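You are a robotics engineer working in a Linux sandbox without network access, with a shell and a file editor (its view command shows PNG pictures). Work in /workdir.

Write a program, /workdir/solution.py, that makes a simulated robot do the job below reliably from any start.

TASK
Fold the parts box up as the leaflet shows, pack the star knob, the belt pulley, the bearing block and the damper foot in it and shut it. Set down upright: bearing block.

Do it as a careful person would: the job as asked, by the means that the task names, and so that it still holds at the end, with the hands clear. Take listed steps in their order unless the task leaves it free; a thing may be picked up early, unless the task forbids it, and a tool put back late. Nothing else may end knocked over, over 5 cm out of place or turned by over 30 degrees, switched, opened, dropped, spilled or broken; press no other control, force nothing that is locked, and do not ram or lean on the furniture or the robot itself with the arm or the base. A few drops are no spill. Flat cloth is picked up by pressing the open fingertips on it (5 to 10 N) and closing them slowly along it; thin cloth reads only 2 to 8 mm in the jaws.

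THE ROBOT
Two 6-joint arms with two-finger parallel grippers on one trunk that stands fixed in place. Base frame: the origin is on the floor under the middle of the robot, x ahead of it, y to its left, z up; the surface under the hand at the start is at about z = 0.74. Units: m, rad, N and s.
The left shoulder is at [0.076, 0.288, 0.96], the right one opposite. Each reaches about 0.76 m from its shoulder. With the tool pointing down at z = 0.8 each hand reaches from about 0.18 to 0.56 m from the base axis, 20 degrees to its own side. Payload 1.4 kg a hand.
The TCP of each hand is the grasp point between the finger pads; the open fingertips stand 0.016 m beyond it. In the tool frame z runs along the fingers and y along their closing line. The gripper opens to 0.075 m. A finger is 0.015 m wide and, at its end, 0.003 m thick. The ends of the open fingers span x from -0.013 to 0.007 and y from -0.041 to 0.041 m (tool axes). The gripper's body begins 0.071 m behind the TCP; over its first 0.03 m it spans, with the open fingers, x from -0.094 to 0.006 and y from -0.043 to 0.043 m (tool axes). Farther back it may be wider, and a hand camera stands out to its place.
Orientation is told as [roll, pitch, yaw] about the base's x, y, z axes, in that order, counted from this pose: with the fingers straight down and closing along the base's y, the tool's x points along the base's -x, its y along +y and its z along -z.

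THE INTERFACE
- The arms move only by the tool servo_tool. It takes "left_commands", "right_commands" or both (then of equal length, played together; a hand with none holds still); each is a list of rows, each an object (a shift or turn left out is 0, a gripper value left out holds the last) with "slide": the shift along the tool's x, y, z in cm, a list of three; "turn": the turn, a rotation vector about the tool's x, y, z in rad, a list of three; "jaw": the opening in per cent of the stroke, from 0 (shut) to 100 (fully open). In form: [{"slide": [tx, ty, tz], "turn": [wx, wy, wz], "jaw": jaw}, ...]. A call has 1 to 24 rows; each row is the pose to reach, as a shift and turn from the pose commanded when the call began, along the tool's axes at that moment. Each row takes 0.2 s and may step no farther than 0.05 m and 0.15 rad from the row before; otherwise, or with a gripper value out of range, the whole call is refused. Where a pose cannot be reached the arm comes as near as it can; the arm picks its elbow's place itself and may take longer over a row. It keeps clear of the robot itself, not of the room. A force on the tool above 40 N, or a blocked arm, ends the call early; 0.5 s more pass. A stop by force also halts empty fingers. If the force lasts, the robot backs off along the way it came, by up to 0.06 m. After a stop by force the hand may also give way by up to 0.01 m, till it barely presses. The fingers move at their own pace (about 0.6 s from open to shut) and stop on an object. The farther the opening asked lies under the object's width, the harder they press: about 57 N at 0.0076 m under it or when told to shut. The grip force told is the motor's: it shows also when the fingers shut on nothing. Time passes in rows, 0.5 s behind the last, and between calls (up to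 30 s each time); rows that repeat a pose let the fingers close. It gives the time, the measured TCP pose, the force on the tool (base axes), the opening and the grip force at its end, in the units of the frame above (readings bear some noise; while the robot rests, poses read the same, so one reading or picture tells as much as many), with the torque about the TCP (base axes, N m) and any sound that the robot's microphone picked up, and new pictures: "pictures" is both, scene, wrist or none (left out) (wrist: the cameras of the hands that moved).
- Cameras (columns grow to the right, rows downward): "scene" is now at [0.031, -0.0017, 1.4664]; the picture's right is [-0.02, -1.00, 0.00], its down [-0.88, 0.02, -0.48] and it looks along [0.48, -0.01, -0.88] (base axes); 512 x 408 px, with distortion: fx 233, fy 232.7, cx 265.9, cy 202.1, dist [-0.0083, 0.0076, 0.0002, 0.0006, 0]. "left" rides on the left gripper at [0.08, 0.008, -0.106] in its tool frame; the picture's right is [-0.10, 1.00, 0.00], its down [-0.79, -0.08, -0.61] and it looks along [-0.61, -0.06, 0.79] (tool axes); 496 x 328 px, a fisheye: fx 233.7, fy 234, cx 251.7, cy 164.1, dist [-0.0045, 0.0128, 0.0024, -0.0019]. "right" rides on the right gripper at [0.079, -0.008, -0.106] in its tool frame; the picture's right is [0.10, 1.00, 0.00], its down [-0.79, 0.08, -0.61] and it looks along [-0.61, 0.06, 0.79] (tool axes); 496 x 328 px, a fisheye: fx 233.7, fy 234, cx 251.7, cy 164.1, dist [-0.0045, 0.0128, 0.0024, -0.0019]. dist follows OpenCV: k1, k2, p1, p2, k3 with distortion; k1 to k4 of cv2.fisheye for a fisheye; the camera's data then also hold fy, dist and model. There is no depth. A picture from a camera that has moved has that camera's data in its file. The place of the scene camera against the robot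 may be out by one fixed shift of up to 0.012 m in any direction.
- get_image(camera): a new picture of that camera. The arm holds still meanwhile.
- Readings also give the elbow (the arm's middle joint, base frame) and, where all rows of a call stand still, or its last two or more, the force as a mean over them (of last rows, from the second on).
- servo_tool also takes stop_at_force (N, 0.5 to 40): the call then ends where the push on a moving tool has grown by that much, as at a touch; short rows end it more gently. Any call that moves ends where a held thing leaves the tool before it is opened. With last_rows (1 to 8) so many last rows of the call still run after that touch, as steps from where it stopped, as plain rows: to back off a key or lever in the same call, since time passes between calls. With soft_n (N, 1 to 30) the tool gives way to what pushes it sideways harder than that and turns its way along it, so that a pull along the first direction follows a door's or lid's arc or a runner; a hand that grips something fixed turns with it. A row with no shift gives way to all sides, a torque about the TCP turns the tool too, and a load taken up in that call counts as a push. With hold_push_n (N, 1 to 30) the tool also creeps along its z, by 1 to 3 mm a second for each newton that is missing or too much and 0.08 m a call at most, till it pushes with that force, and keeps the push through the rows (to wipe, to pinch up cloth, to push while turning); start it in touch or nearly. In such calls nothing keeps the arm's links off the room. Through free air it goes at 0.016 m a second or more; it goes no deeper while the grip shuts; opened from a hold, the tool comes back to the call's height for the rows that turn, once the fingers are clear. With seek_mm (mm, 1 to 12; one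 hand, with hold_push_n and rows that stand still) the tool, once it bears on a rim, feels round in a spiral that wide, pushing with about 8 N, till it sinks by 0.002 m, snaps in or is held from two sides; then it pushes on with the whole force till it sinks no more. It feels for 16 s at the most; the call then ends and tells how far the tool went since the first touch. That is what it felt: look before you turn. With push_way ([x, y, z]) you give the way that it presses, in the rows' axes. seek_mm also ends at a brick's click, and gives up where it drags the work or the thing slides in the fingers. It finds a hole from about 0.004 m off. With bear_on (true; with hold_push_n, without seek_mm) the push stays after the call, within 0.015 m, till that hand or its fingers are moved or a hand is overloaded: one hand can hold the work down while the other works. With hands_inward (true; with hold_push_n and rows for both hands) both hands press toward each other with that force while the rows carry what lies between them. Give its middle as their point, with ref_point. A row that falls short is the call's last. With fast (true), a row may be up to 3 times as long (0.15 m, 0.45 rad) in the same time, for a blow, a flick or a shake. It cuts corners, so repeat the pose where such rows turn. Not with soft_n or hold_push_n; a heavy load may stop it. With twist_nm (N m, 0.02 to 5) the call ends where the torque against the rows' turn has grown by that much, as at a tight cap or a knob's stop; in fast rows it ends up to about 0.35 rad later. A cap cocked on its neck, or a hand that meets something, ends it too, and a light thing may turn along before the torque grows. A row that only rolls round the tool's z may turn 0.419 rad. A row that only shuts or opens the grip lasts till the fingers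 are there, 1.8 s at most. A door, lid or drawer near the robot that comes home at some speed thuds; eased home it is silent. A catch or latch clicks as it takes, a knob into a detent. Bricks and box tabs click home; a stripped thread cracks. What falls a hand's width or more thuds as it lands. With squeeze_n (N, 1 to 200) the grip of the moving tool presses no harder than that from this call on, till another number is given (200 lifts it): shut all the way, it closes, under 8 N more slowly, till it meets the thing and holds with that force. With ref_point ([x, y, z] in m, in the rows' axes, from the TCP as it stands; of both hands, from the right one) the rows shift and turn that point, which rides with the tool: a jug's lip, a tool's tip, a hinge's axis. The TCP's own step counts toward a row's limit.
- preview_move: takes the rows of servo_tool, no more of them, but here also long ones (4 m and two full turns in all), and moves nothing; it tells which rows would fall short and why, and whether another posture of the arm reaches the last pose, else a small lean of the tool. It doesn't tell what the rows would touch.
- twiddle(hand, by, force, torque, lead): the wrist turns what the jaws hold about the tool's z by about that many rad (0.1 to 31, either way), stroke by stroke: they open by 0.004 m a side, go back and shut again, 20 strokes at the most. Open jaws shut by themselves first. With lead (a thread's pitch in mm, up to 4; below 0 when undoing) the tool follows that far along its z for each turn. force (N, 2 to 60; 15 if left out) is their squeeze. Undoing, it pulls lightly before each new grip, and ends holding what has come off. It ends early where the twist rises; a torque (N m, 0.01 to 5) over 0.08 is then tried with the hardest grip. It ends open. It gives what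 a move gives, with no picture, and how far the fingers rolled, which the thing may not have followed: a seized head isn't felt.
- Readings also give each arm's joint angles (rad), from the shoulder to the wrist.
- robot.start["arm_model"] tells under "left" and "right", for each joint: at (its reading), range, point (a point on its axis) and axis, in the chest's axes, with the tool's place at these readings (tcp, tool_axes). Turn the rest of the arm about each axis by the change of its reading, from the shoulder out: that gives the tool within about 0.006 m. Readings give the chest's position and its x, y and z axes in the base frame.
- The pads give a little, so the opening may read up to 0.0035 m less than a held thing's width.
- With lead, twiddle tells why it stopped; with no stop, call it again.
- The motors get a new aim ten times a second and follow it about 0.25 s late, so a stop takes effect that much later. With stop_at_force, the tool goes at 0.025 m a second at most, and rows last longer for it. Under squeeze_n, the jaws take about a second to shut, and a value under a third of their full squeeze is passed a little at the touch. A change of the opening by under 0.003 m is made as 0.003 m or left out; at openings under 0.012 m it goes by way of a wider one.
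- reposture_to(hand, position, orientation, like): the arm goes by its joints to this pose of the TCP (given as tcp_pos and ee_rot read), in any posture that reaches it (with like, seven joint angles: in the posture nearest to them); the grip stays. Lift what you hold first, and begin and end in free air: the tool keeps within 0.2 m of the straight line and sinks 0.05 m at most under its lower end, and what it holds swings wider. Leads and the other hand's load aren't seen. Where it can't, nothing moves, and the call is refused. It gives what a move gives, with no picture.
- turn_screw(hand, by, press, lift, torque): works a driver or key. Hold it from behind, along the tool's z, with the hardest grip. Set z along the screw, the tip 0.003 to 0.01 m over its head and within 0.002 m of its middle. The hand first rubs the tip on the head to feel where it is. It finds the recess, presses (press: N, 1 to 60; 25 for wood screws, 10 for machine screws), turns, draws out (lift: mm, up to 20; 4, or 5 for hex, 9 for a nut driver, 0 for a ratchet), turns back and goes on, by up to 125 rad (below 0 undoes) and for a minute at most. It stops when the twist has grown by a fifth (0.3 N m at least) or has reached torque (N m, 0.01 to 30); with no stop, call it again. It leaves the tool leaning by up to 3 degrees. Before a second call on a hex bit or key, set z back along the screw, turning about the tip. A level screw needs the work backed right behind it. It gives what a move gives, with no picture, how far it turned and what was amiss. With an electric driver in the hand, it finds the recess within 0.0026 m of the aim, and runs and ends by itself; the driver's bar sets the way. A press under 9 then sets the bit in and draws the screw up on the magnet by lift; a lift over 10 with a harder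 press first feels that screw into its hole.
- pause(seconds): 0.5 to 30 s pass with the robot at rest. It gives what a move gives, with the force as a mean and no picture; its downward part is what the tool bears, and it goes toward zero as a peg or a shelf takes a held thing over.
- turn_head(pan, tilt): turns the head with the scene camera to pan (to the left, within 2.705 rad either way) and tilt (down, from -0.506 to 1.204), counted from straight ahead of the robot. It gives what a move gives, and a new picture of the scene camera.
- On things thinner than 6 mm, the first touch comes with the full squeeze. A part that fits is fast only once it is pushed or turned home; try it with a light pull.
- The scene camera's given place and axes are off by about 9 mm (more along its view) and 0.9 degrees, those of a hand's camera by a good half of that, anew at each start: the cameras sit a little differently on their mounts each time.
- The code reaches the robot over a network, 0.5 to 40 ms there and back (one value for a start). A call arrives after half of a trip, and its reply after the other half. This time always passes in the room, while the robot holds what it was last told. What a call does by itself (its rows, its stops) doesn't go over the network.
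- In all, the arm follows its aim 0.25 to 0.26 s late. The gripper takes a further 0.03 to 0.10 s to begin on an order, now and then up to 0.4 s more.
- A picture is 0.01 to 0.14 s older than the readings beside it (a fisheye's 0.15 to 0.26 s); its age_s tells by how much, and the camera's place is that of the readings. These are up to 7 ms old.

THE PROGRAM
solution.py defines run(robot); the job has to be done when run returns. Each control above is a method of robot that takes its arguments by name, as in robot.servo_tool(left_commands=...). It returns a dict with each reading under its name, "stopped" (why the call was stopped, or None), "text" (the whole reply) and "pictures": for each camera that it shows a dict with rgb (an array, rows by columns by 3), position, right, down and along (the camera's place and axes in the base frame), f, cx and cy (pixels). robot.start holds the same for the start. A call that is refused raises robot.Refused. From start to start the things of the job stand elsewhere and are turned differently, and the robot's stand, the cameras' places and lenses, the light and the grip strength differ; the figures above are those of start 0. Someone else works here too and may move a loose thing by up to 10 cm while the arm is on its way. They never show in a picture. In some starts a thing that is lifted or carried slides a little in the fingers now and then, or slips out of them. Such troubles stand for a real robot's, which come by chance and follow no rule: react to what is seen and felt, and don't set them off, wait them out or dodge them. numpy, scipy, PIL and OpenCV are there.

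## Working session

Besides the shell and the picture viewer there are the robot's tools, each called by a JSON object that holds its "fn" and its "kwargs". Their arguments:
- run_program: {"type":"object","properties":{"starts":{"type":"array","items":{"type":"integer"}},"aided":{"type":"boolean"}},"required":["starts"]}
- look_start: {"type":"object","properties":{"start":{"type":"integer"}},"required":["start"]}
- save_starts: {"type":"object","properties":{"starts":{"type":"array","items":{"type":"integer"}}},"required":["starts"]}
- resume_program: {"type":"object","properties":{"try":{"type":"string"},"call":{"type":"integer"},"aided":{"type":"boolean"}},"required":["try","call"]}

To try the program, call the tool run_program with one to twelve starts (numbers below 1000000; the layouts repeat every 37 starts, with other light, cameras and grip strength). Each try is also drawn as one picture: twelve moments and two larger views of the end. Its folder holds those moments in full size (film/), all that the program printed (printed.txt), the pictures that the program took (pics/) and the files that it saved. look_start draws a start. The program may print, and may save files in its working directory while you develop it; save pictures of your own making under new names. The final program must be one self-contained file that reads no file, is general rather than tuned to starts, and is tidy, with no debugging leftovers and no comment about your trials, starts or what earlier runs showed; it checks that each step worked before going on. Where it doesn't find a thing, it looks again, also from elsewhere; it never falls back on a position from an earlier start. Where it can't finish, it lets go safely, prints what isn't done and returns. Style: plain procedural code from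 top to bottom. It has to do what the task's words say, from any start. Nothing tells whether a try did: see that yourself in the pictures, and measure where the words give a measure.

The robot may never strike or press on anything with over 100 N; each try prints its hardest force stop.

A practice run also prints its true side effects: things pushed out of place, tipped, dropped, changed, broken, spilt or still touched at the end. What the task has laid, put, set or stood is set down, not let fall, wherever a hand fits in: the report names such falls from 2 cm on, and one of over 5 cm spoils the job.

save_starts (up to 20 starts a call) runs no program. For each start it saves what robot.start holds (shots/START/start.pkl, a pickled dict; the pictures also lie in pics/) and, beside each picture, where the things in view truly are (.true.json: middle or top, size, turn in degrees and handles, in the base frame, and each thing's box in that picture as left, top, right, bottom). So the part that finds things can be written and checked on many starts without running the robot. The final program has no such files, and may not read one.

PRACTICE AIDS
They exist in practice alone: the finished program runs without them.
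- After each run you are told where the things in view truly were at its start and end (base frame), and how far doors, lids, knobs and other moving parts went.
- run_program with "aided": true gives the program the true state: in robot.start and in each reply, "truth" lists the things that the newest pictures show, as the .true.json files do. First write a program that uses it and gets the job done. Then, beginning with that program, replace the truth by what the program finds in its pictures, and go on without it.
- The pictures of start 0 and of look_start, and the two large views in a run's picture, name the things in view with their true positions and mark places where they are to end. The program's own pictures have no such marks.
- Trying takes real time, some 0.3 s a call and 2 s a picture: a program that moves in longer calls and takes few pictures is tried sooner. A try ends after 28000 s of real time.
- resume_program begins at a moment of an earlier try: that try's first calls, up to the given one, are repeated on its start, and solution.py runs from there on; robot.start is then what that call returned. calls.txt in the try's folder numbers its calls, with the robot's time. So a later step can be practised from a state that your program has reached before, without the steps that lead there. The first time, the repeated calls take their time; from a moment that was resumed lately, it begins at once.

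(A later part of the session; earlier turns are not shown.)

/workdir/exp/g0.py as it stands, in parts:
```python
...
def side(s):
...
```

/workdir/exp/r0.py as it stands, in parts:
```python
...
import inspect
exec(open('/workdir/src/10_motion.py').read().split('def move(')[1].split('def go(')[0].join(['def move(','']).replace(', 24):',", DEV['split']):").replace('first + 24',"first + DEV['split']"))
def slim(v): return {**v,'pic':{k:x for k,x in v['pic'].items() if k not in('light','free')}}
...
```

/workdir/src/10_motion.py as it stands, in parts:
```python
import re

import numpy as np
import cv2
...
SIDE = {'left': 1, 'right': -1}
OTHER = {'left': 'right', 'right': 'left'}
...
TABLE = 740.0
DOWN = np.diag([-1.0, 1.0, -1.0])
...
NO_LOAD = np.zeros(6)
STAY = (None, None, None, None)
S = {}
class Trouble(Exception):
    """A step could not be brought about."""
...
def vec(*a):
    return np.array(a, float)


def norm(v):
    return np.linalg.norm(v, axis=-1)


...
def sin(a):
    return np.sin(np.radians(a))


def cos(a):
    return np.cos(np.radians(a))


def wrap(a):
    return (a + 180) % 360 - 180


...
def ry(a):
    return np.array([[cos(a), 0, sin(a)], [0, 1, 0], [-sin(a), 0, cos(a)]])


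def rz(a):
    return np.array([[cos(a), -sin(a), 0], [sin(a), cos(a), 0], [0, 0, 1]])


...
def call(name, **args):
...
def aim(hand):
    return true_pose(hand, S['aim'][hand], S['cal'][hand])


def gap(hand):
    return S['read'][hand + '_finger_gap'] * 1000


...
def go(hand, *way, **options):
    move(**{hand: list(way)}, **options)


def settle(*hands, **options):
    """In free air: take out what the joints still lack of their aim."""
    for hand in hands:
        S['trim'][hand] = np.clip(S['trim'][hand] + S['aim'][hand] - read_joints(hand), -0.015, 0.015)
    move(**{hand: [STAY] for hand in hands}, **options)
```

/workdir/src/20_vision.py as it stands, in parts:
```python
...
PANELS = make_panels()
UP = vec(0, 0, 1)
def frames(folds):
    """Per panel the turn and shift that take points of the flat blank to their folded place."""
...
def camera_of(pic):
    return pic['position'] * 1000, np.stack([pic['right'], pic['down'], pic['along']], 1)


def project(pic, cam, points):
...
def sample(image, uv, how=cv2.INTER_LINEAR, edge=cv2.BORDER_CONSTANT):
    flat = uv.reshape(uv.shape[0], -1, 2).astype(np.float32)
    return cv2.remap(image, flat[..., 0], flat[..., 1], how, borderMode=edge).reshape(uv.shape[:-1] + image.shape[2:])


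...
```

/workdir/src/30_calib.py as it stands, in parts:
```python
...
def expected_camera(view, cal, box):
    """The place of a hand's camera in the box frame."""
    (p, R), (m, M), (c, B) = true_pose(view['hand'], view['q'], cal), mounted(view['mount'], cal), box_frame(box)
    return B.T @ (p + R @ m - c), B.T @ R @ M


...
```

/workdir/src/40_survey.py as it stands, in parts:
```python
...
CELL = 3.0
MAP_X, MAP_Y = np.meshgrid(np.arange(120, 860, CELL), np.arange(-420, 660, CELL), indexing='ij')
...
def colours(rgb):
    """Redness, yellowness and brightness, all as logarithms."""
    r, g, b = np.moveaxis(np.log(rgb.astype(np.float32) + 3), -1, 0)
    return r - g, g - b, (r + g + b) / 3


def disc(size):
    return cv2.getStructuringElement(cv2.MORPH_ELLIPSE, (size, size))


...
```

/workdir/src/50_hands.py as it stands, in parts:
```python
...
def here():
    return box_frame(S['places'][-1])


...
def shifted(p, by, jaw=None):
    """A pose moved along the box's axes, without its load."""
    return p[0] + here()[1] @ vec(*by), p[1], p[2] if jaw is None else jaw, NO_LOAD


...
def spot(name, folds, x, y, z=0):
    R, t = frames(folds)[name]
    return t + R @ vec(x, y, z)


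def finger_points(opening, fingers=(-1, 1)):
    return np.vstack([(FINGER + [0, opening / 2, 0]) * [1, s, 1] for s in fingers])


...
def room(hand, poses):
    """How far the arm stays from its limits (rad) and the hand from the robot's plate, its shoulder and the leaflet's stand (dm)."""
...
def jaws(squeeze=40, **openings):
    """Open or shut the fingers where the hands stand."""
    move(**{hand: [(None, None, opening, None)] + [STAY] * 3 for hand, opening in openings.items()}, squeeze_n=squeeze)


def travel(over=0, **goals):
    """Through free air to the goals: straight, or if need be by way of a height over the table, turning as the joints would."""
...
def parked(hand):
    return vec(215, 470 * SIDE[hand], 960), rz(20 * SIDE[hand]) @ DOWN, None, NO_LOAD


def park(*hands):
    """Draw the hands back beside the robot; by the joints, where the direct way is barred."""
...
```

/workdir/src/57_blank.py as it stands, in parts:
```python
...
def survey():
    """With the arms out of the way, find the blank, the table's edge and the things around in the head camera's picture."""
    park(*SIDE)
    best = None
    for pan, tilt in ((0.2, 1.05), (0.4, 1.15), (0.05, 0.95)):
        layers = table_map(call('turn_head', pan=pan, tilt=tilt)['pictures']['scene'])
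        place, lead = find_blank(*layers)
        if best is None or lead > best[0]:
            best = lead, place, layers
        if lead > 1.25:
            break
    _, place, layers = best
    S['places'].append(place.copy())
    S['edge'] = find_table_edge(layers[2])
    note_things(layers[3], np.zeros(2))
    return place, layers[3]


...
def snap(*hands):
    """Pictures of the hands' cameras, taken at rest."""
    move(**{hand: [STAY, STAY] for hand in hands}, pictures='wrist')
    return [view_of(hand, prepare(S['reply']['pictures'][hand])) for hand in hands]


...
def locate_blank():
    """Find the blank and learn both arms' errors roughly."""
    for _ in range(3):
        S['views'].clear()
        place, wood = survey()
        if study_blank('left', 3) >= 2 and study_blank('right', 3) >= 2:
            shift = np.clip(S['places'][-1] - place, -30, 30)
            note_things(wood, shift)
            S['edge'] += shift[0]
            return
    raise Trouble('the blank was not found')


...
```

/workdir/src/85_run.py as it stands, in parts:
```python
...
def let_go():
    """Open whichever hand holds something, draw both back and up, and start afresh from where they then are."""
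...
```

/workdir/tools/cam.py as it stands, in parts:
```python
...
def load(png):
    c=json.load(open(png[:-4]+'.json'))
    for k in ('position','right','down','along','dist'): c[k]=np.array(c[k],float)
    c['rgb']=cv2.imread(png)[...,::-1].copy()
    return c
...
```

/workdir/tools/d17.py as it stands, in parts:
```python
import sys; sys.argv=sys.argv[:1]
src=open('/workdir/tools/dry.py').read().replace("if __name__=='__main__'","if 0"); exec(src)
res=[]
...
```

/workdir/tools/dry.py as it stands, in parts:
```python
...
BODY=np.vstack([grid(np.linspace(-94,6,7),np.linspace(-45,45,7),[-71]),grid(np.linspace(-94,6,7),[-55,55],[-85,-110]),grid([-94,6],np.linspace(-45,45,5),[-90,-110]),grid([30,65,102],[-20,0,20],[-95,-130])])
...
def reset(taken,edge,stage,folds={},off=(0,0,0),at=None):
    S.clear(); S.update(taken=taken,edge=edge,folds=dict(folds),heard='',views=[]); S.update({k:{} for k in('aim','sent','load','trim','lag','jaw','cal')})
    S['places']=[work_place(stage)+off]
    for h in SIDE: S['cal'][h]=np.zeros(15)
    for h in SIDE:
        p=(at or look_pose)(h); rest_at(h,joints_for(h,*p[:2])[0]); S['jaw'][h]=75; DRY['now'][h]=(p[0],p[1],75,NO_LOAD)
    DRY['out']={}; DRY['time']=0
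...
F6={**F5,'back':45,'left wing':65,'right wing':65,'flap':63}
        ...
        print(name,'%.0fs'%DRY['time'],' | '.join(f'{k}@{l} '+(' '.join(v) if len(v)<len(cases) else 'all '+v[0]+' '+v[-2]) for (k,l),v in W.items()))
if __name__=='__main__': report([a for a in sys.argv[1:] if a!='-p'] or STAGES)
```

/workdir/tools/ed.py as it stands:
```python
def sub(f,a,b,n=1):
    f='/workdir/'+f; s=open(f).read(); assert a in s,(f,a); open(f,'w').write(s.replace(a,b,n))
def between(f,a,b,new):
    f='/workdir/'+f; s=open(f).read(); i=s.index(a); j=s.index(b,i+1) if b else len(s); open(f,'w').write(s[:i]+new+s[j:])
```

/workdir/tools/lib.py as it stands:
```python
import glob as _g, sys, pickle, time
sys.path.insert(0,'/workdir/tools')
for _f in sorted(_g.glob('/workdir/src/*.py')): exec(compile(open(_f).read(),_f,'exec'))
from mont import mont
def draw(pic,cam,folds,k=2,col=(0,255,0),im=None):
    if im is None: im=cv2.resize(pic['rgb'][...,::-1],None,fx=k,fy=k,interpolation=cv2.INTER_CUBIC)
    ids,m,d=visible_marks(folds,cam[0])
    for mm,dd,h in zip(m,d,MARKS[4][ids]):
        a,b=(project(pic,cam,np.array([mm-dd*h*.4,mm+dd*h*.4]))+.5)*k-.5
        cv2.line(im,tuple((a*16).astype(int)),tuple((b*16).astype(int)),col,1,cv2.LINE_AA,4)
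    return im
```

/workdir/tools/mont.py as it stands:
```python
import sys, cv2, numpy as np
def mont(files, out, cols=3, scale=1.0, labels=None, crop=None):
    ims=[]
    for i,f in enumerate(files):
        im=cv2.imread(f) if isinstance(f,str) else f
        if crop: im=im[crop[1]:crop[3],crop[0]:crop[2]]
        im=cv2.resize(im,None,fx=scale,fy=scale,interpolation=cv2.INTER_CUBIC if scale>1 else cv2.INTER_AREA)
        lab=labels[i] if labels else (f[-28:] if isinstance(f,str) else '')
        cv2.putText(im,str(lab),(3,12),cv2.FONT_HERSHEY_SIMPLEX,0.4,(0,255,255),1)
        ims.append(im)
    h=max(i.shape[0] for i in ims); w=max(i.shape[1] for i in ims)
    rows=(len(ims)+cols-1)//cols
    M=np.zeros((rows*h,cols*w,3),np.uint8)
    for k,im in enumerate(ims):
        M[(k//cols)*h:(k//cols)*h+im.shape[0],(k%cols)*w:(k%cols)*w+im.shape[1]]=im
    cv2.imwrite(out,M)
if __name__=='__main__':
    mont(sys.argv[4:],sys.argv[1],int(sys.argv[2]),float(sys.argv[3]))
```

View /workdir/v/a.png

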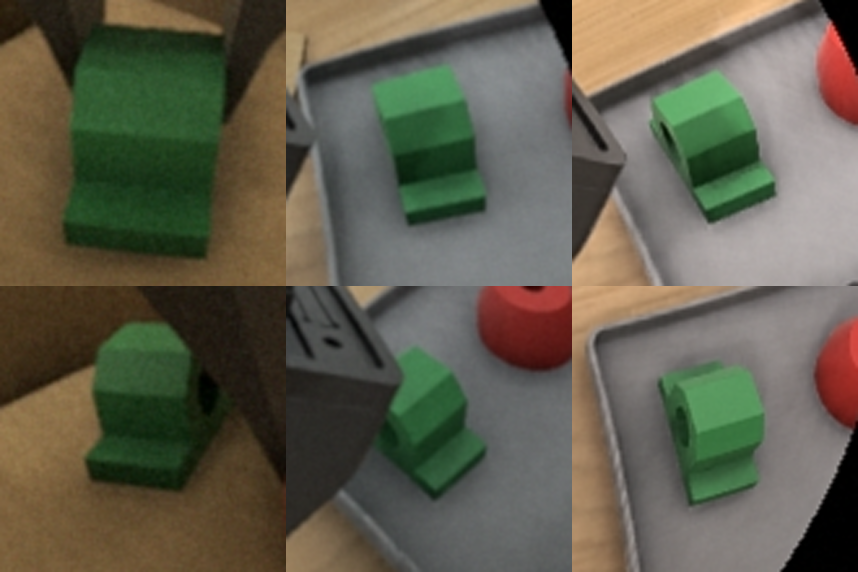

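```bash
cd /workdir; cat > tools/p1.py <<'E'
exec(open('/workdir/tools/lib.py').read())
import json
D={}
for s in range(37):
    st=pickle.load(open(f'shots/{s}/start.pkl','rb'))
    for cam,pic in st['pictures'].items():
        f=_g.glob(f'shots/{s}/pics/*{cam}.true.json')+_g.glob(f'shots/{s}/*{cam}.true.json')
        if not f: continue
        T=json.load(open(f[0])); T=T if isinstance(T,list) else T.get('things',T)
        soft=cv2.GaussianBlur(pic['rgb'].astype(np.float32),(0,0),.7); r,y,l=colours(soft); wood=(r>.1)&(r<.5)&(y>.15)&(y<.7)&(l>3.8)
        if wood.sum()<3000: continue
        w=[np.median(a[wood]) for a in (r,y,l)]; D.setdefault((cam[0]=='s','wood'),[]).append(w)
        for t in T:
            if t['name'] in('star knob','belt pulley','bearing block','damper foot','order tray'):
                x0,y0,x1,y1=[int(v) for v in t['box']]
                if min(x1-x0,y1-y0)<9: continue
                a,b=(x1-x0)//4,(y1-y0)//4; sl=np.s_[y0+b:y1-b,x0+a:x1-a]
                D.setdefault((cam[0]=='s',t['name']),[]).append([np.median(c[sl])-k for c,k in zip((r,y,l),w)])
np.set_printoptions(precision=2)
for k,v in sorted(D.items()): v=np.array(v); print(k,len(v),*[np.percentile(v[:,i],[0,10,50,90,100]) for i in range(3)])
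E
python tools/p1.py
```

```text
numpy/_core/fromnumeric.py:3860: RuntimeWarning: Mean of empty slice.
  return _methods._mean(a, axis=axis, dtype=dtype,
numpy/_core/_methods.py:144: RuntimeWarning: invalid value encountered in divide
  ret = ret.dtype.type(ret / rcount)
Traceback (most recent call last):
  File "/workdir/tools/p1.py", line 15, in <module>
    x0,y0,x1,y1=[int(v) for v in t['box']]
                                 ~^^^^^^^
KeyError: 'box'
```

```bash
cd /workdir; sed -i "s/if t\['name'\] in(/if 'box' in t and t['name'] in(/; s/if min(x1-x0,y1-y0)<9: continue/if min(x1-x0,y1-y0)<9 or min(x0,y0)<0 or x1>r.shape[1] or y1>r.shape[0]: continue/" tools/p1.py; python tools/p1.py 2>&1 | tail -14
```

```text
(False, 'bearing block') 68 [-0.9  -0.86 -0.8  -0.74 -0.63] [0.09 0.16 0.22 0.26 0.3 ] [-1.46 -1.07 -0.72 -0.41 -0.23]
(False, 'belt pulley') 71 [0.16 0.27 0.39 0.43 0.47] [0.22 0.33 0.56 0.71 0.81] [-0.74 -0.4  -0.21  0.01  0.12]
(False, 'damper foot') 71 [0.58 0.72 0.96 1.02 1.1 ] [-0.24 -0.23 -0.17 -0.13 -0.09] [-1.19 -1.04 -0.76 -0.31 -0.17]
(False, 'order tray') 42 [-0.19 -0.18 -0.17 -0.15 -0.12] [-0.31 -0.31 -0.29 -0.27 -0.16] [-1.11 -0.4  -0.15  0.04  0.11]
(False, 'star knob') 71 [-0.17 -0.15 -0.13 -0.1  -0.07] [-0.29 -0.28 -0.25 -0.22 -0.15] [-1.46 -1.12 -0.9  -0.55 -0.45]
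(False, 'wood') 74 [0.13 0.16 0.2  0.22 0.27] [0.27 0.29 0.34 0.38 0.4 ] [4.66 4.74 4.92 5.06 5.16]
(True, 'bearing block') 32 [-0.84 -0.8  -0.75 -0.69 -0.6 ] [0.15 0.16 0.19 0.24 0.28] [-0.83 -0.65 -0.46 -0.31 -0.21]
(True, 'belt pulley') 35 [0.31 0.32 0.39 0.45 0.49] [0.35 0.38 0.48 0.56 0.74] [-0.34 -0.26 -0.12  0.06  0.25]
(True, 'damper foot') 34 [0.49 0.71 0.85 0.95 0.98] [-0.23 -0.2  -0.19 -0.14 -0.1 ] [-1.02 -0.71 -0.54 -0.33 -0.2 ]
(True, 'order tray') 25 [-0.19 -0.19 -0.15 -0.09 -0.07] [-0.3  -0.29 -0.26 -0.24 -0.21] [-0.4  -0.24 -0.1   0.13  0.2 ]
(True, 'star knob') 36 [-0.17 -0.15 -0.1  -0.05  0.01] [-0.24 -0.19 -0.12 -0.05 -0.02] [-1.17 -0.95 -0.73 -0.43 -0.34]
(True, 'wood') 37 [0.13 0.14 0.19 0.22 0.23] [0.25 0.28 0.32 0.34 0.37] [4.61 4.66 4.86 4.99 5.11]
```

```bash
cd /workdir; cat > src/70_pack.py <<'E'


# ---------------------------------------------------------------- the parts
# A part's place is x, y and the direction of its long side. It is seen as the union of a few convex bodies.

def rings(*sizes):
    return np.array([(radius * cos(a), radius * sin(a), z) for radius, z in sizes for a in range(0, 360, 20)])


def prism(*profile):
    return np.array([(x * s, y, z) for x, z in profile for s in (1, -1) for y in (13, -13)], float)


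BLOCK = 'bearing block'
PARTS = {BLOCK: (26, [prism((25, 0), (25, 7)), prism((14.5, 7), (14.5, 20), (7, 28))]),
         'damper foot': (37, [rings((21, 0), (21, 5), (14.5, 24))]),
         'belt pulley': (44, [rings((22, 0), (22, 22))]),
         'star knob': (42, [rings((20.5, 13), (20.5, 24)), rings((10, 0), (10, 13))])}
FOOT = TABLE + 3.5
SPOTS = np.array([(x, y, 0) for y in (27, -25) for x in (-41, 41)], float)


def part_mask(name, pic, cam):
    """The pixels that have the part's colour, counted from that of the table."""
    red, yellow, light = colours(cv2.GaussianBlur(pic['rgb'].astype(np.float32), (0, 0), 0.7))
    wood = (abs(red - 0.25) < 0.2) & (abs(yellow - 0.42) < 0.28) & (light > 3.6)
    red, yellow = [c - np.median(c[wood]) if wood.any() else c - 0.3 for c in (red, yellow)]
    if name == 'star knob':
        width = int(np.clip(60 * pic['f'] / (cam[0][2] - FOOT), 9, 91)) | 1
        return (light - cv2.morphologyEx(light, cv2.MORPH_CLOSE, disc(width)) < -0.62) & (red < 0.15) & (yellow < 0.05)
    return {BLOCK: red < -0.42, 'damper foot': (red > 0.3) & (yellow < 0.06), 'belt pulley': (red > 0.18) & (yellow > 0.14)}[name]


def silhouette(name, pic, cam, place):
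    image = np.zeros(pic['rgb'].shape[:2], np.uint8)
    for body in PARTS[name][1]:
        uv = project(pic, cam, body @ rz(place[2]).T + [*place[:2], FOOT])
        cv2.fillConvexPoly(image, cv2.convexHull(np.round(uv * 16).astype(np.int32)), 1, shift=4)
    return image


def centroid(image):
    m = cv2.moments(image)
    return vec(m['m10'], m['m01']) / max(m['m00'], 1)


def fit_part(name, pic, cam, blob, place):
    """Shift the part until its silhouette is centred on a blob. Gives their overlap (0 to 1) and the place."""
    for _ in range(3):
        uv = project(pic, cam, vec(*place[:2], FOOT + 12) + np.eye(3)[[2, 0, 1]] * [1, 1, 0])
        step = np.linalg.lstsq((uv[1:] - uv[0]).T, centroid(blob) - centroid(silhouette(name, pic, cam, place)), rcond=None)[0]
        place = place + [*np.clip(step, -25, 25), 0]
    own = silhouette(name, pic, cam, place)
    return (own & blob).sum() / (own | blob).sum(), place


def find_part(name, pic, cam, near=None):
    """The blob of the part's colour that is most like it (within 0.13 m of near): their overlap and the part's place."""
    mask = cv2.morphologyEx(part_mask(name, pic, cam).astype(np.uint8), cv2.MORPH_OPEN, disc(3))
    labels = np.zeros(mask.shape, np.float32)
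    for i, contour in enumerate(cv2.findContours(mask, cv2.RETR_EXTERNAL, cv2.CHAIN_APPROX_NONE)[0]):
        cv2.drawContours(labels, [contour], 0, i + 1, cv2.FILLED)
    top = sample(labels, project(pic, cam, np.stack([MAP_X, MAP_Y, 0 * MAP_X + FOOT + 14], -1)), cv2.INTER_NEAREST).astype(int)
    best = 0, None
    for i in np.nonzero(abs(np.bincount(top.ravel()) * CELL ** 2 - 2700) < 2200)[0]:
        xy, blob = vec(MAP_X[top == i].mean(), MAP_Y[top == i].mean()), (labels == i).astype(np.uint8)
        if S['edge'] < xy[0] < 720 and (near is None or norm(xy - near[:2]) < 130):
            fit = max((fit_part(name, pic, cam, blob, vec(*xy, yaw)) for yaw in range(0, 180 if name == BLOCK else 1, 15)), key=lambda f: f[0])
            if name == BLOCK:
                fit = max((fit_part(name, pic, cam, blob, fit[1] + [0, 0, more]) for more in range(-9, 10, 3)), key=lambda f: f[0])
            best = max(best, fit, key=lambda f: f[0])
    return best


def hand_camera(view):
    position, R = expected_camera(view, S['cal'][view['hand']], (0, 0, 0))
    return position + UP * TABLE, R


def survey_parts():
    """With the arms out of the way, find the parts in the head camera's picture."""
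    park(*SIDE)
    for pan, tilt in ((S['gaze'][0], S['gaze'][1]), (-0.25, 1.1), (0.1, 1.2)):
        pic = call('turn_head', pan=pan, tilt=tilt)['pictures']['scene']
        position, R = camera_of(pic)
        found = {name: find_part(name, pic, (position + S['gaze shift'], R)) for name in PARTS if name not in S['packed']}
        S['parts'].update({name: place for name, (overlap, place) in found.items() if overlap > 0.45})
        if all(overlap > 0.45 for overlap, _ in found.values()):
            return


# ---------------------------------------------------------------- packing
# The hand leans about its closing line only, and as much when it sets a part down as when it took it.

def grid(*axes):
    return np.stack(np.meshgrid(*axes), -1).reshape(-1, 3)


SHELL = np.vstack([grid(np.linspace(-94, 6, 8), np.linspace(-45, 45, 7), [-71]), grid(np.linspace(-94, 6, 6), [-55, 55], [-85, -110, -140]),
                   grid([-94, 6], np.linspace(-45, 45, 5), [-90, -115, -140]), grid([30, 65, 102], [-22, 0, 22], [-95, -115, -135])])
LEANS = (12, 20, 0, 28, -12)
CARRY = 54


def holding(xy, yaw, lean_by, up=0, opening=None):
    """The pose with the finger ends round a part that stands at xy, and above the rim of a tray."""
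    R = rz(yaw) @ ry(-lean_by) @ DOWN
    return vec(*xy[:2], FOOT + 18.5 + up) - R @ vec(-1, 0, 11), R, opening, NO_LOAD


def clearance(p, others):
    """How far a hand stays from the box and from parts standing at the other places."""
    fingers = finger_points(p[2])[::5]
    points, spare = p[0] + np.vstack([fingers, SHELL]) @ p[1].T, np.r_[np.zeros(len(fingers)), np.full(len(SHELL), 12)]
    (c, B), least = here(), points[:, 2] * 0 + 99
    for name, (R, t) in frames(S['folds']).items():
        if name != 'floor':
            outline, a = np.array(PANELS[name][3]), (points - c) @ (B @ R) - t @ R
            least = np.minimum(least, norm(a - np.clip(a, [*outline.min(0), 0], [*outline.max(0), 3])))
    for other in others:
        least = np.minimum(least, np.hypot(np.maximum(norm(points[:, :2] - other[:2]) - 23, 0), np.maximum(points[:, 2] - FOOT - 26, 0)))
    return (least - spare).min()


def best_turns(xy, yaws, opening, others):
    """For each hand and lean, the yaw that leaves most room for the arm and round the hand: {(hand, lean): (worth, yaw)}."""
    best = {}
    for lean_by in LEANS:
        for yaw in yaws:
            low, high = [holding(xy, yaw, lean_by, up, opening) for up in (0, CARRY + 10)]
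            rooms = {hand: room(hand, [low, high]) for hand in SIDE}
            if max(rooms.values()) > 0:
                free = clearance(low, others)
                for hand in SIDE:
                    worth = min(100 * rooms[hand], 5 * free, 35) + 0.1 * min(100 * rooms[hand], 60) + 0.2 * min(free, 15) - abs(lean_by - 12) / 8
                    best[hand, lean_by] = max(best.get((hand, lean_by), (-99, 0)), (worth, yaw))
    return best


def spot_places():
    c, B = here()
    return c + SPOTS @ B.T


def plan_packing(waiting):
    """Give each waiting part a free spot. Gives for each: spot, hand, lean, yaw at the part, yaw at the spot, worth."""
    spots, every = spot_places(), range(0, 360, 15)
    free = [i for i in range(4) if i not in S['packed'].values()]
    puts = {i: best_turns(spots[i], every, 54, np.delete(spots, i, 0)) for i in free}
    plans = {}
    for name in waiting:
        place, others = S['parts'][name], [p for other, p in S['parts'].items() if other != name]
        takes = best_turns(place, place[2] + vec(0, 180) if name == BLOCK else every, PARTS[name][0] + 20, others)
        for i in free:
            blocked = 100 * any(norm(p[:2] - spots[i][:2]) < 44 for p in others)
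            plans[name, i] = max([(i, *key, takes[key][1], puts[i][key][1], min(takes[key][0], puts[i][key][0]) - blocked)
                                  for key in takes if key in puts[i]] or [(i, 'right', 0, 0, 0, -999)], key=lambda plan: plan[-1])
    order = max(permutations(free, len(waiting)), key=lambda order: sorted(plans[pair][-1] for pair in zip(waiting, order)))
    return {name: plans[name, i] for name, i in zip(waiting, order)}


def take_part(name, waiting):
    """Hover over a part until it is seen where the hand aims, then grip it. Gives the plan that was followed."""
    width, plan = PARTS[name][0], None
    for _ in range(5):
        plan = plan or plan_packing(waiting)[name]
        _, hand, lean_by, yaw, _, worth = plan
        if worth < 3:
            raise Trouble('the %s cannot be reached' % name)
        old = S['parts'][name]
        if norm(aim(OTHER[hand])[0] - parked(OTHER[hand])[0]) > 30:
            park(OTHER[hand])
        travel(110, **{hand: holding(old, yaw, lean_by, CARRY + 10, width + 20)})
        settle(hand)
        view, = snap(hand)
        overlap, place = find_part(name, view['pic'], hand_camera(view), old)
        if overlap < 0.4:
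            raise Trouble('the %s was not seen' % name)
        S['parts'][name], turned = place, wrap(2 * (place[2] - old[2])) / 2
        if norm(place[:2] - old[:2]) < 7 and abs(turned) < 10 and overlap > 0.7:
            break
        plan = None
    else:
        raise Trouble('the %s was not seen clearly' % name)
    go(hand, holding(place, yaw + turned, lean_by, 25), holding(place, yaw + turned, lean_by, 8), step=15)
    settle(hand)
    go(hand, holding(place, yaw + turned, lean_by))
    jaws(25, **{hand: 0})
    if abs(gap(hand) - width) > 7:
        raise Trouble('the %s is not between the fingers' % name)
    return plan


def pack_part(name, waiting):
    i, hand, lean_by, _, yaw, _ = take_part(name, waiting)
    goal, held = spot_places()[i], gap(hand)
    S['carrying'] = True
    try:
        go(hand, shifted((*aim(hand), None), (0, 0, CARRY)), step=15)
        travel(**{hand: holding(goal, yaw, lean_by, CARRY)})
        settle(hand)
        go(hand, holding(goal, yaw, lean_by, 10), step=12)
        settle(hand)
        go(hand, holding(goal, yaw, lean_by, -1.5), STAY, step=4)
    finally:
        S['carrying'] = False
    if gap(hand) < held - 12:
        raise Trouble('the %s has slipped from the fingers' % name)
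    jaws(25, **{hand: min(gap(hand) + 10, 56)})
    go(hand, holding(goal, yaw, lean_by, CARRY + 10), step=15)
    S['parts'][name], S['packed'][name] = vec(*goal[:2], yaw), i


def pack():
    S['parts'], S['packed'] = {}, {}
    survey_parts()
    for _ in range(10):
        waiting = [name for name in S['parts'] if name not in S['packed']]
        if len(S['packed']) == len(PARTS):
            return
        try:
            if not waiting:
                raise Trouble('a part was not found')
            pack_part(min(waiting, key=lambda name: norm(S['parts'][name][:2] - S['places'][-1][:2])), waiting)
        except Trouble as trouble:
            print('packing: %s' % trouble)
            let_go()
            survey_parts()
    raise Trouble('not all parts are packed')
E
cat > v/e.py <<'E'
exec(open('/workdir/tools/ed.py').read())
sub('src/10_motion.py',"import re\n","import re\nfrom itertools import permutations\n")
F='src/57_blank.py'
sub(F,"best = lead, place, layers\n","best = lead, place, layers, (pan, tilt)\n")
sub(F,"_, place, layers = best","_, place, layers, S['gaze'] = best")
sub(F,"            S['edge'] += shift[0]\n","            S['edge'], S['gaze shift'] = S['edge'] + shift[0], vec(*shift[:2], 0)\n")
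E
python v/e.py
cat > tools/p2.py <<'E'
exec(open('/workdir/tools/lib.py').read())
L=pickle.load(open('/workdir/v/lay.pkl','rb'))
np.set_printoptions(precision=2)
R={n:[] for n in PARTS}; t0=time.time()
for run in sorted(_g.glob('runs/08[01]_*/rec.pkl')+_g.glob('runs/07[35]_*/rec.pkl')):
    rec=pickle.load(open(run,'rb')); st=[r for r in rec if 'state' in r]
    if not st: continue
    lay=int(run.split('start')[1].split('/')[0])%37
    S.update(st[0]['state']); sc=[r for r in rec if r['tag']=='scene']
    if sc:
        pic=sc[0]['pic']; out=[]
        for n in PARTS:
            o,p=find_part(n,pic,camera_of(pic)); t=L[lay]['T'][n]
            out.append(f"{o:.2f} {np.round(p[:2]-vec(*t['centre'][:2])*1000).astype(int) if o else ''}")
        print(run[5:-8],'scene',*out)
    for r in st[::3]:
        for v in r['views']:
            for n in PARTS:
                t=r['truth'].get(n) or L[lay]['T'][n]; c=vec(*t['centre'])*1000+[*S['err'][:2],0]; cam=hand_camera(v)
                u=project(v['pic'],cam,c)
                if not(40<u[0]<456 and 40<u[1]<230): continue
                o,p=find_part(n,v['pic'],cam,c)
                R[n].append([o,*(p[:2]-c[:2] if o else (99,99)),wrap(2*(p[2]-t['yaw']))/2 if o and n==BLOCK else 0,norm(c-cam[0])])
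for n,v in R.items(): print(n,len(v),[tuple(np.round(x,2 if i==0 else 0).item() for i,x in enumerate(a)) for a in v[:9]])
print(time.time()-t0)
E
python tools/p2.py
```

```text
073_start10 scene 0.86 [  2 -14] 0.82 [  4 -11] 0.71 [  4 -13] 0.53 [ -5 -11]
073_start26 scene 0.77 [21  3] 0.94 [16  2] 0.75 [15  6] 0.81 [18  5]
075_start10 scene 0.85 [  3 -14] 0.82 [  4 -11] 0.72 [  4 -12] 0.65 [ -5 -14]
075_start12 scene 0.84 [ 15 -20] 0.94 [ 15 -21] 0.82 [ 12 -21] 0.69 [  5 -15]
075_start2 scene 0.65 [-12  -8] 0.92 [-10 -10] 0.00  0.50 [ 70 718]
075_start26 scene 0.77 [21  3] 0.94 [16  2] 0.75 [15  6] 0.81 [18  5]
080_start12 scene 0.86 [ 16 -21] 0.87 [ 15 -21] 0.82 [ 12 -20] 0.73 [  6 -15]
080_start2 scene 0.72 [-11  -8] 0.88 [-10 -10] 0.00  0.50 [ 71 719]
080_start22 scene 0.68 [-7 -2] 0.92 [-7 -2] 0.73 [-9 -1] 0.39 [109 611]
080_start26 scene 0.77 [21  2] 0.88 [15  3] 0.76 [14  6] 0.83 [18  5]
081_start10 scene 0.86 [  2 -14] 0.82 [  4 -11] 0.71 [  4 -13] 0.53 [ -5 -11]
081_start12 scene 0.86 [ 17 -20] 0.92 [ 15 -21] 0.80 [ 11 -20] 0.86 [  6 -16]
081_start2 scene 0.69 [-12  -8] 0.94 [-10 -10] 0.00  0.52 [ 73 718]
081_start22 scene 0.63 [-7 -2] 0.91 [-7 -3] 0.74 [-9 -1] 0.37 [110 610]
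081_start26 scene 0.78 [20  3] 0.93 [16  2] 0.77 [15  6] 0.78 [17  5]
081_start32 scene 0.85 [10  0] 0.95 [11 -3] 0.90 [ 7 -3] 0.53 [6 1]
bearing block 106 [(0.9, 2.0, -4.0, -5.0, 479.0), (0.92, 2.0, -2.0, 1.0, 477.0), (0.9, 1.0, -3.0, 1.0, 475.0), (0.91, 2.0, -5.0, -2.0, 437.0), (0.94, 1.0, -1.0, -2.0, 266.0), (0.9, 1.0, -5.0, 7.0, 555.0), (0.84, 1.0, -2.0, 13.0, 602.0), (0.34, -6.0, 10.0, -54.0, 480.0), (0.27, -11.0, 11.0, -63.0, 484.0)]
damper foot 91 [(0.91, 1.0, -2.0, 0, 420.0), (0.96, 2.0, 1.0, 0, 251.0), (0.91, 2.0, -2.0, 0, 418.0), (0.96, 2.0, 0.0, 0, 249.0), (0.91, 2.0, -2.0, 0, 417.0), (0.96, 3.0, -1.0, 0, 249.0), (0.92, 1.0, -4.0, 0, 382.0), (0.95, 1.0, 0.0, 0, 247.0), (0.84, 1.0, -3.0, 0, 528.0)]
belt pulley 87 [(0.78, 2.0, -4.0, 0, 446.0), (0.87, 2.0, 1.0, 0, 303.0), (0.75, 2.0, -1.0, 0, 444.0), (0.89, 2.0, 0.0, 0, 300.0), (0.77, 2.0, -2.0, 0, 443.0), (0.88, 3.0, -1.0, 0, 300.0), (0.82, 2.0, -4.0, 0, 415.0), (0.8, -1.0, -1.0, 0, 308.0), (0.76, -0.0, -2.0, 0, 452.0)]
star knob 88 [(0.31, -40.0, -3.0, 0, 503.0), (0.3, -37.0, 4.0, 0, 501.0), (0.28, -38.0, 6.0, 0, 499.0), (0, 99, 99, 0, 468.0), (0.55, -0.0, 1.0, 0, 324.0), (0, 99, 99, 0, 483.0), (0.13, -125.0, -18.0, 0, 354.0), (0.15, -88.0, 66.0, 0, 525.0), (0.37, 88.0, 13.0, 0, 368.0)]
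11.706140756607056
```

```bash
cd /workdir; cat > tools/p3.py <<'E'
exec(open('/workdir/tools/lib.py').read())
L=pickle.load(open('/workdir/v/lay.pkl','rb')); n='star knob'; ims=[]; info=[]
for run in sorted(_g.glob('runs/081_*/rec.pkl')):
    rec=pickle.load(open(run,'rb')); st=[r for r in rec if 'state' in r]; lay=int(run.split('start')[1].split('/')[0])%37
    S.update(st[0]['state']); c=vec(*L[lay]['T'][n]['centre'])*1000; pic=[r for r in rec if r['tag']=='scene'][0]['pic']
    cand=[(pic,camera_of(pic),24)]+sorted([(v['pic'],hand_camera(v),48) for r in st[:1] for v in r['views']],key=lambda a:norm(a[1][0]-c))
    for pic,cam,h in cand:
        u=project(pic,cam,c+[*S['err'][:2],0]).astype(int); pad=lambda a:np.pad(a,[(200,200),(200,200)]+[(0,0)]*(a.ndim-2))
        u=np.clip(u,-100,550)
        sl=np.s_[u[1]+200-h:u[1]+200+h,u[0]+200-h:u[0]+200+h]; im=pad(pic['rgb'][...,::-1])[sl]; m=pad(part_mask(n,pic,cam).astype(np.uint8))[sl]
        if im.shape[:2]!=(2*h,2*h): im=np.zeros((2*h,2*h,3),np.uint8); m=im[...,0]
        ims+=[cv2.resize(im,(144,144),interpolation=cv2.INTER_CUBIC),cv2.resize(np.dstack([m*255]*3),(144,144),interpolation=cv2.INTER_NEAREST)]
mont(ims,'/workdir/v/a.png',6,1)
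E
python tools/p3.py
```

```text
(no output)
```

View /workdir/v/a.png

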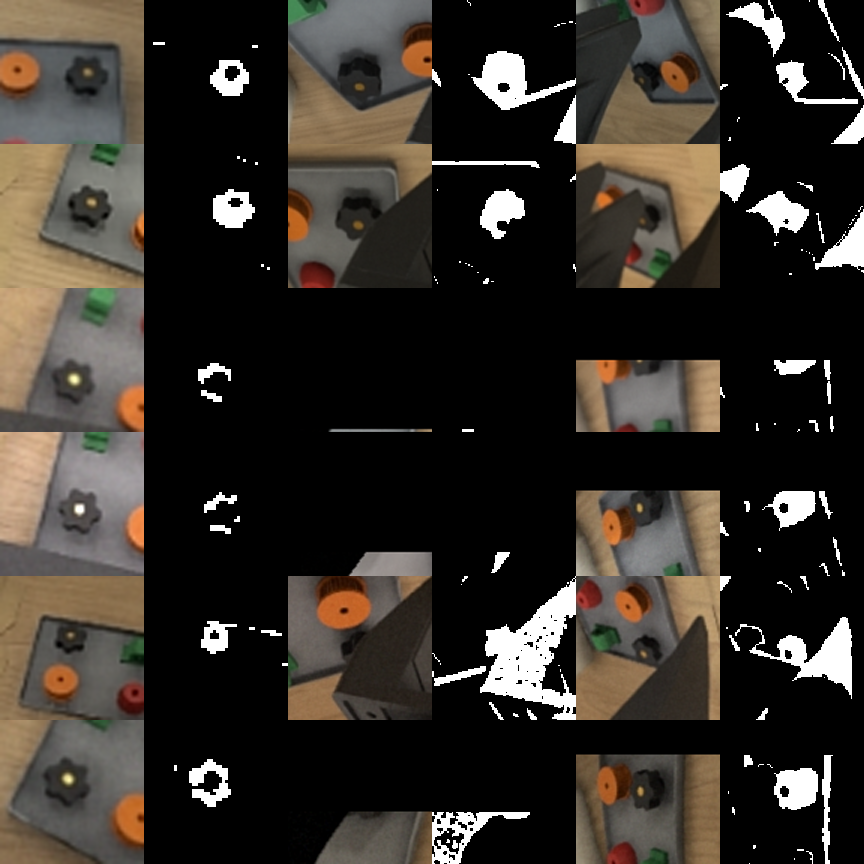

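```bash
cd /workdir; cat > v/e.py <<'E'
exec(open('/workdir/tools/ed.py').read())
F='src/70_pack.py'
sub(F,"""         'star knob': (42, [rings((20.5, 13), (20.5, 24)), rings((10, 0), (10, 13))])}""","""         KNOB: (42, [])}""")
sub(F,"BLOCK = 'bearing block'","BLOCK, KNOB = 'bearing block', 'star knob'")
between(F,"def part_mask","def silhouette",'''def tints(pic):
    """The picture's colours, counted from those of the table."""
    red, yellow, light = colours(cv2.GaussianBlur(pic['rgb'].astype(np.float32), (0, 0), 0.7))
    wood = (abs(red - 0.25) < 0.2) & (abs(yellow - 0.42) < 0.28) & (light > 3.6)
    return [c - (np.median(c[wood]) if wood.any() else usual) for c, usual in ((red, 0.2), (yellow, 0.33), (light, 4.9))]


def find_knob(pic, cam, near):
    """Look for the knob's brass dot inside its dark head. Gives how plainly it shows (0 to 1) and the knob's place."""
    X, Y = np.meshgrid(np.arange(S['edge'], 720, 1.5), np.arange(-400, 450, 1.5))
    uv = project(pic, cam, np.stack([X, Y, 0 * X + FOOT + 24], -1))
    _, yellow, light = [cv2.GaussianBlur(sample(c, uv), (0, 0), 1) for c in tints(pic)]

    def around(layer, radius):
        return np.array([np.roll(layer, (round(radius * cos(a) / 1.5), round(radius * sin(a) / 1.5)), (0, 1)) for a in range(0, 360, 30)])

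    head = around(light, 11.5).max(0)
    signs = [(light - head) / 0.2, (yellow - around(yellow, 11.5).mean(0)) / 0.12, (around(light, 32).mean(0) - head) / 0.3, -head / 0.5]
    plain = np.min(signs, 0) * (1 if near is None else np.hypot(X - near[0], Y - near[1]) < 130)
    best = plain.argmax()
    dot = np.maximum(yellow + light - (yellow + light).flat[best] * 0.5 - (around(yellow, 11.5).mean(0) + head).flat[best] * 0.5, 0)
    dot = dot * (np.hypot(X - X.flat[best], Y - Y.flat[best]) < 8) + 1e-12
    return min(plain.flat[best], 1), vec(np.average(X, weights=dot), np.average(Y, weights=dot), 0)


''')
sub(F,"    mask = cv2.morphologyEx(part_mask(name, pic, cam).astype(np.uint8), cv2.MORPH_OPEN, disc(3))\n","""    if name == KNOB:
        return find_knob(pic, cam, near)
    red, yellow, _ = tints(pic)
    mask = {BLOCK: red < -0.42, 'damper foot': (red > 0.3) & (yellow < 0.06), 'belt pulley': (red > 0.16) & (yellow > 0.12)}[name]
    mask = cv2.morphologyEx(mask.astype(np.uint8), cv2.MORPH_OPEN, disc(3))
""")
E
python v/e.py
cat > tools/p4.py <<'E'
exec(open('/workdir/tools/lib.py').read())
L=pickle.load(open('/workdir/v/lay.pkl','rb')); n='star knob'; out=[]; R=[]
for s in range(37):
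    pic=pickle.load(open(f'shots/{s}/start.pkl','rb'))['pictures']['scene']; S['edge']=170.
    o,p=find_part(n,pic,camera_of(pic)); c=vec(*L[s]['T'][n]['centre'])*1000; out.append(f'{o:.1f}'+('' if norm(p[:2]-c[:2])<35 else 'x'))
print(*out)
for run in sorted(_g.glob('runs/081_*/rec.pkl')+_g.glob('runs/075_*/rec.pkl')):
    rec=pickle.load(open(run,'rb')); st=[r for r in rec if 'state' in r]
    if not st: continue
    lay=int(run.split('start')[1].split('/')[0])%37; S.update(st[0]['state']); c=vec(*L[lay]['T'][n]['centre'])*1000+[*S['err'][:2],0]
    pic=[r for r in rec if r['tag']=='scene'][0]['pic']; o,p=find_part(n,pic,camera_of(pic)); print(f'{o:.1f}',np.round(p[:2]-c[:2]),end=' ')
    for r in st[::6]:
        for v in r['views']:
            cam=hand_camera(v); u=project(v['pic'],cam,c)
            if not(20<u[0]<476 and 20<u[1]<230): continue
            o,p=find_part(n,v['pic'],cam,c); R.append(f'{o:.1f}{np.round(p[:2]-c[:2]).astype(int).tolist()}{norm(c-cam[0])/100:.0f}')
print(); print(*R)
E
time python tools/p4.py
```

```text
1.0 0.7 0.9 1.0 1.0 1.0 0.8 1.0 0.4 0.6 0.2x 0.9 1.0 1.0 0.3 0.7 1.0 1.0 1.0 0.9 1.0 1.0 1.0 1.0 0.8 0.6 1.0 1.0 0.8 1.0 1.0 1.0 1.0 1.0 1.0 1.0 1.0
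1.0 [ -0. -12.] 1.0 [ 15. -13.] 1.0 [-20.   0.] 0.9 [16.  9.] 1.0 [ -1. -12.] 1.0 [ 15. -13.] 1.0 [-21.   1.] 0.6 [-4. -3.] 1.0 [15.  9.] 1.0 [10.  8.] 
0.9[7, -8]5 1.0[7, -5]3 1.0[8, -8]4 1.0[8, -7]3 0.5[-2, -3]5 0.8[-3, 0]3 0.0[14, -14]5 1.0[-3, -1]3 0.5[0, -2]5 0.2[19, 9]3 0.2[2, -2]4 0.1[49, -7]3 0.0[66, -79]5 0.1[-6, -29]4 0.8[4, -6]5 1.0[5, -4]3 1.0[3, -7]5 1.0[7, -5]3 1.0[6, -7]4 1.0[6, -5]3 0.5[-1, -4]5 1.0[-3, -1]3 0.3[-2, -2]5 1.0[-3, 0]3 0.1[-4, -5]5 1.0[-3, 0]3 0.4[0, -1]5 0.1[44, 2]4 0.2[0, -1]5 0.0[67, 10]4 0.5[1, -1]4 0.1[26, 0]3 0.7[-5, 1]4 0.7[-4, 3]4 1.0[-5, 1]4 1.0[-3, 3]2
real	0m2.505s
user	0m2.516s
sys	0m0.312s
```

```bash
cd /workdir; cat > v/e.py <<'E'
exec(open('/workdir/tools/ed.py').read())
F='src/70_pack.py'
between(F,"def survey_parts","# ---------------------------------------------------------------- packing",'''def peek(hand, p):
    """Take a picture from a pose of one hand, with the other out of the way. Gives it and the camera's place."""
    if norm(aim(OTHER[hand])[0] - parked(OTHER[hand])[0]) > 30:
        park(OTHER[hand])
    travel(110, **{hand: p})
    settle(hand)
    view, = snap(hand)
    return view['pic'], hand_camera(view)


def survey_parts():
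    """Find the loose parts: with the head camera, and those hidden from it with a hand's."""
    def note(pic, cam):
        for name in PARTS:
            if name not in S['parts']:
                overlap, place = find_part(name, pic, cam)
                if overlap > 0.55:
                    S['parts'][name] = place
        return len(S['parts']) == len(PARTS)

    last, S['parts'] = S['parts'], {name: S['parts'][name] for name in S['packed']}
    park(*SIDE)
    for pan, tilt in (S['gaze'], (-0.25, 1.1)):
        pic = call('turn_head', pan=pan, tilt=tilt)['pictures']['scene']
        position, R = camera_of(pic)
        if note(pic, (position + S['gaze shift'], R)):
            return
    loose = [p for name, p in {**last, **S['parts']}.items() if name not in S['packed']]
    points = [np.mean(loose, 0) - [30, 0, 0]] * bool(loose) + [S['places'][-1]] + [vec(x, S['taken'] - 70) for x in (260, 400, 540)]
    for point in points:
        choices = [(hand, holding(point, yaw, by, 150, 75)) for by in (0, -12, 15) for yaw in range(0, 360, 30) for hand in SIDE]
        if note(*peek(*max(choices, key=lambda c: min(room(c[0], [c[1]]), 0.4)))):
            return


''')
between(F,"        if norm(aim(OTHER[hand])[0] - parked(OTHER[hand])[0]) > 30:\n            park(OTHER[hand])\n        travel(110, **{hand: holding(old","        if overlap < 0.4","        overlap, place = find_part(name, *peek(hand, holding(old, yaw, lean_by, CARRY + 10, width + 20)), old)\n")
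E
python v/e.py
cat > tools/p5.py <<'E'
import sys; sys.argv=sys.argv[:1]
src=open('/workdir/tools/dry.py').read().replace("if __name__=='__main__'","if 0"); exec(src.replace("BODY=","BODY2=").replace("[BODY]","[BODY2]").replace("p+BODY@","p+BODY2@").replace("def grid","def grid2"))
L=pickle.load(open('/workdir/v/lay.pkl','rb')); t0=time.time()
for s in range(37):
    l=L[s]; reset(l['ym'],l['edge'],'shut',F6); S['packed']={}
    S['parts']={n:vec(*vec(*l['T'][n]['centre'][:2])*1000,l['T'][n]['yaw']) for n in PARTS}
    P=plan_packing(list(PARTS)); 
    if min(p[-1] for p in P.values())<30 or s<2: print(s,S['places'][-1][:2].astype(int),*[f'{n[:3]}:{p[0]}{p[1][0]} {p[2]} {p[3]:.0f} {p[4]:.0f} ={p[5]:.0f}' for n,p in P.items()])
print(time.time()-t0)
E
python tools/p5.py
```

```text
0 [385  70] bea:1r 28 -11 0 =41 dam:2r 28 300 15 =38 bel:3r 12 300 0 =42 sta:0l 28 315 15 =41
1 [385  70] bea:0r 28 2 30 =39 dam:1r 28 315 0 =41 bel:3r 12 300 0 =42 sta:2l 20 300 15 =41
2 [385  70] bea:1r 12 -13 15 =31 dam:0l 28 285 15 =41 bel:2l -12 0 0 =20 sta:3l -12 15 0 =24
4 [385  70] bea:1r 12 -1 15 =38 dam:0l 28 300 15 =40 bel:3l -12 45 0 =21 sta:2l -12 45 0 =28
5 [385 194] bea:1l 28 -8 345 =18 dam:2l 28 315 15 =35 bel:0l 20 315 0 =42 sta:3l 12 300 0 =43
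6 [385 140] bea:0r 28 -5 45 =-31 dam:1r 28 30 0 =32 bel:2l 28 315 15 =25 sta:3r 28 60 345 =37
9 [385 152] bea:2l 28 1 15 =10 dam:1l 28 315 345 =38 bel:0l 20 315 0 =42 sta:3l 12 300 0 =43
10 [385 158] bea:0l 28 8 15 =41 dam:1l 12 315 0 =43 bel:3r 28 60 0 =15 sta:2l 28 330 15 =37
12 [385  70] bea:2r 28 -12 15 =27 dam:0r 28 0 30 =39 bel:3r 12 45 0 =42 sta:1r 28 60 0 =41
16 [385  70] bea:1r -12 335 165 =6 dam:2l -12 30 0 =24 bel:0l 20 285 0 =41 sta:3r 12 90 0 =42
17 [385 314] bea:0l 28 -8 15 =2 dam:2l 28 300 15 =-15 bel:3l 28 300 345 =21 sta:1l 28 300 345 =41
21 [385  86] bea:3r 12 24 0 =41 dam:0l 28 330 15 =41 bel:1r 0 285 150 =8 sta:2r 28 30 15 =38
22 [385 209] bea:0l 12 -2 0 =37 dam:1l 12 300 0 =43 bel:2l -12 330 0 =24 sta:3l -12 30 0 =24
26 [385 212] bea:3r 28 89 15 =16 dam:1l 28 315 345 =40 bel:0l 20 345 0 =42 sta:2l -12 225 0 =5
30 [385 209] bea:0l 20 340 0 =42 dam:1l 12 285 0 =43 bel:2l 28 330 15 =38 sta:3l 28 330 345 =26
31 [385 236] bea:0l -12 194 300 =3 dam:3r 28 330 30 =13 bel:2l 28 300 15 =10 sta:1l 28 285 345 =41
33 [385  70] bea:2r 20 -4 15 =-55 dam:0r 28 30 30 =39 bel:3r 12 45 0 =42 sta:1r 28 60 0 =41
34 [385  70] bea:1r -12 353 165 =6 dam:2l 12 270 0 =42 bel:0l 20 300 0 =41 sta:3r 12 315 0 =42
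39.24241805076599
```

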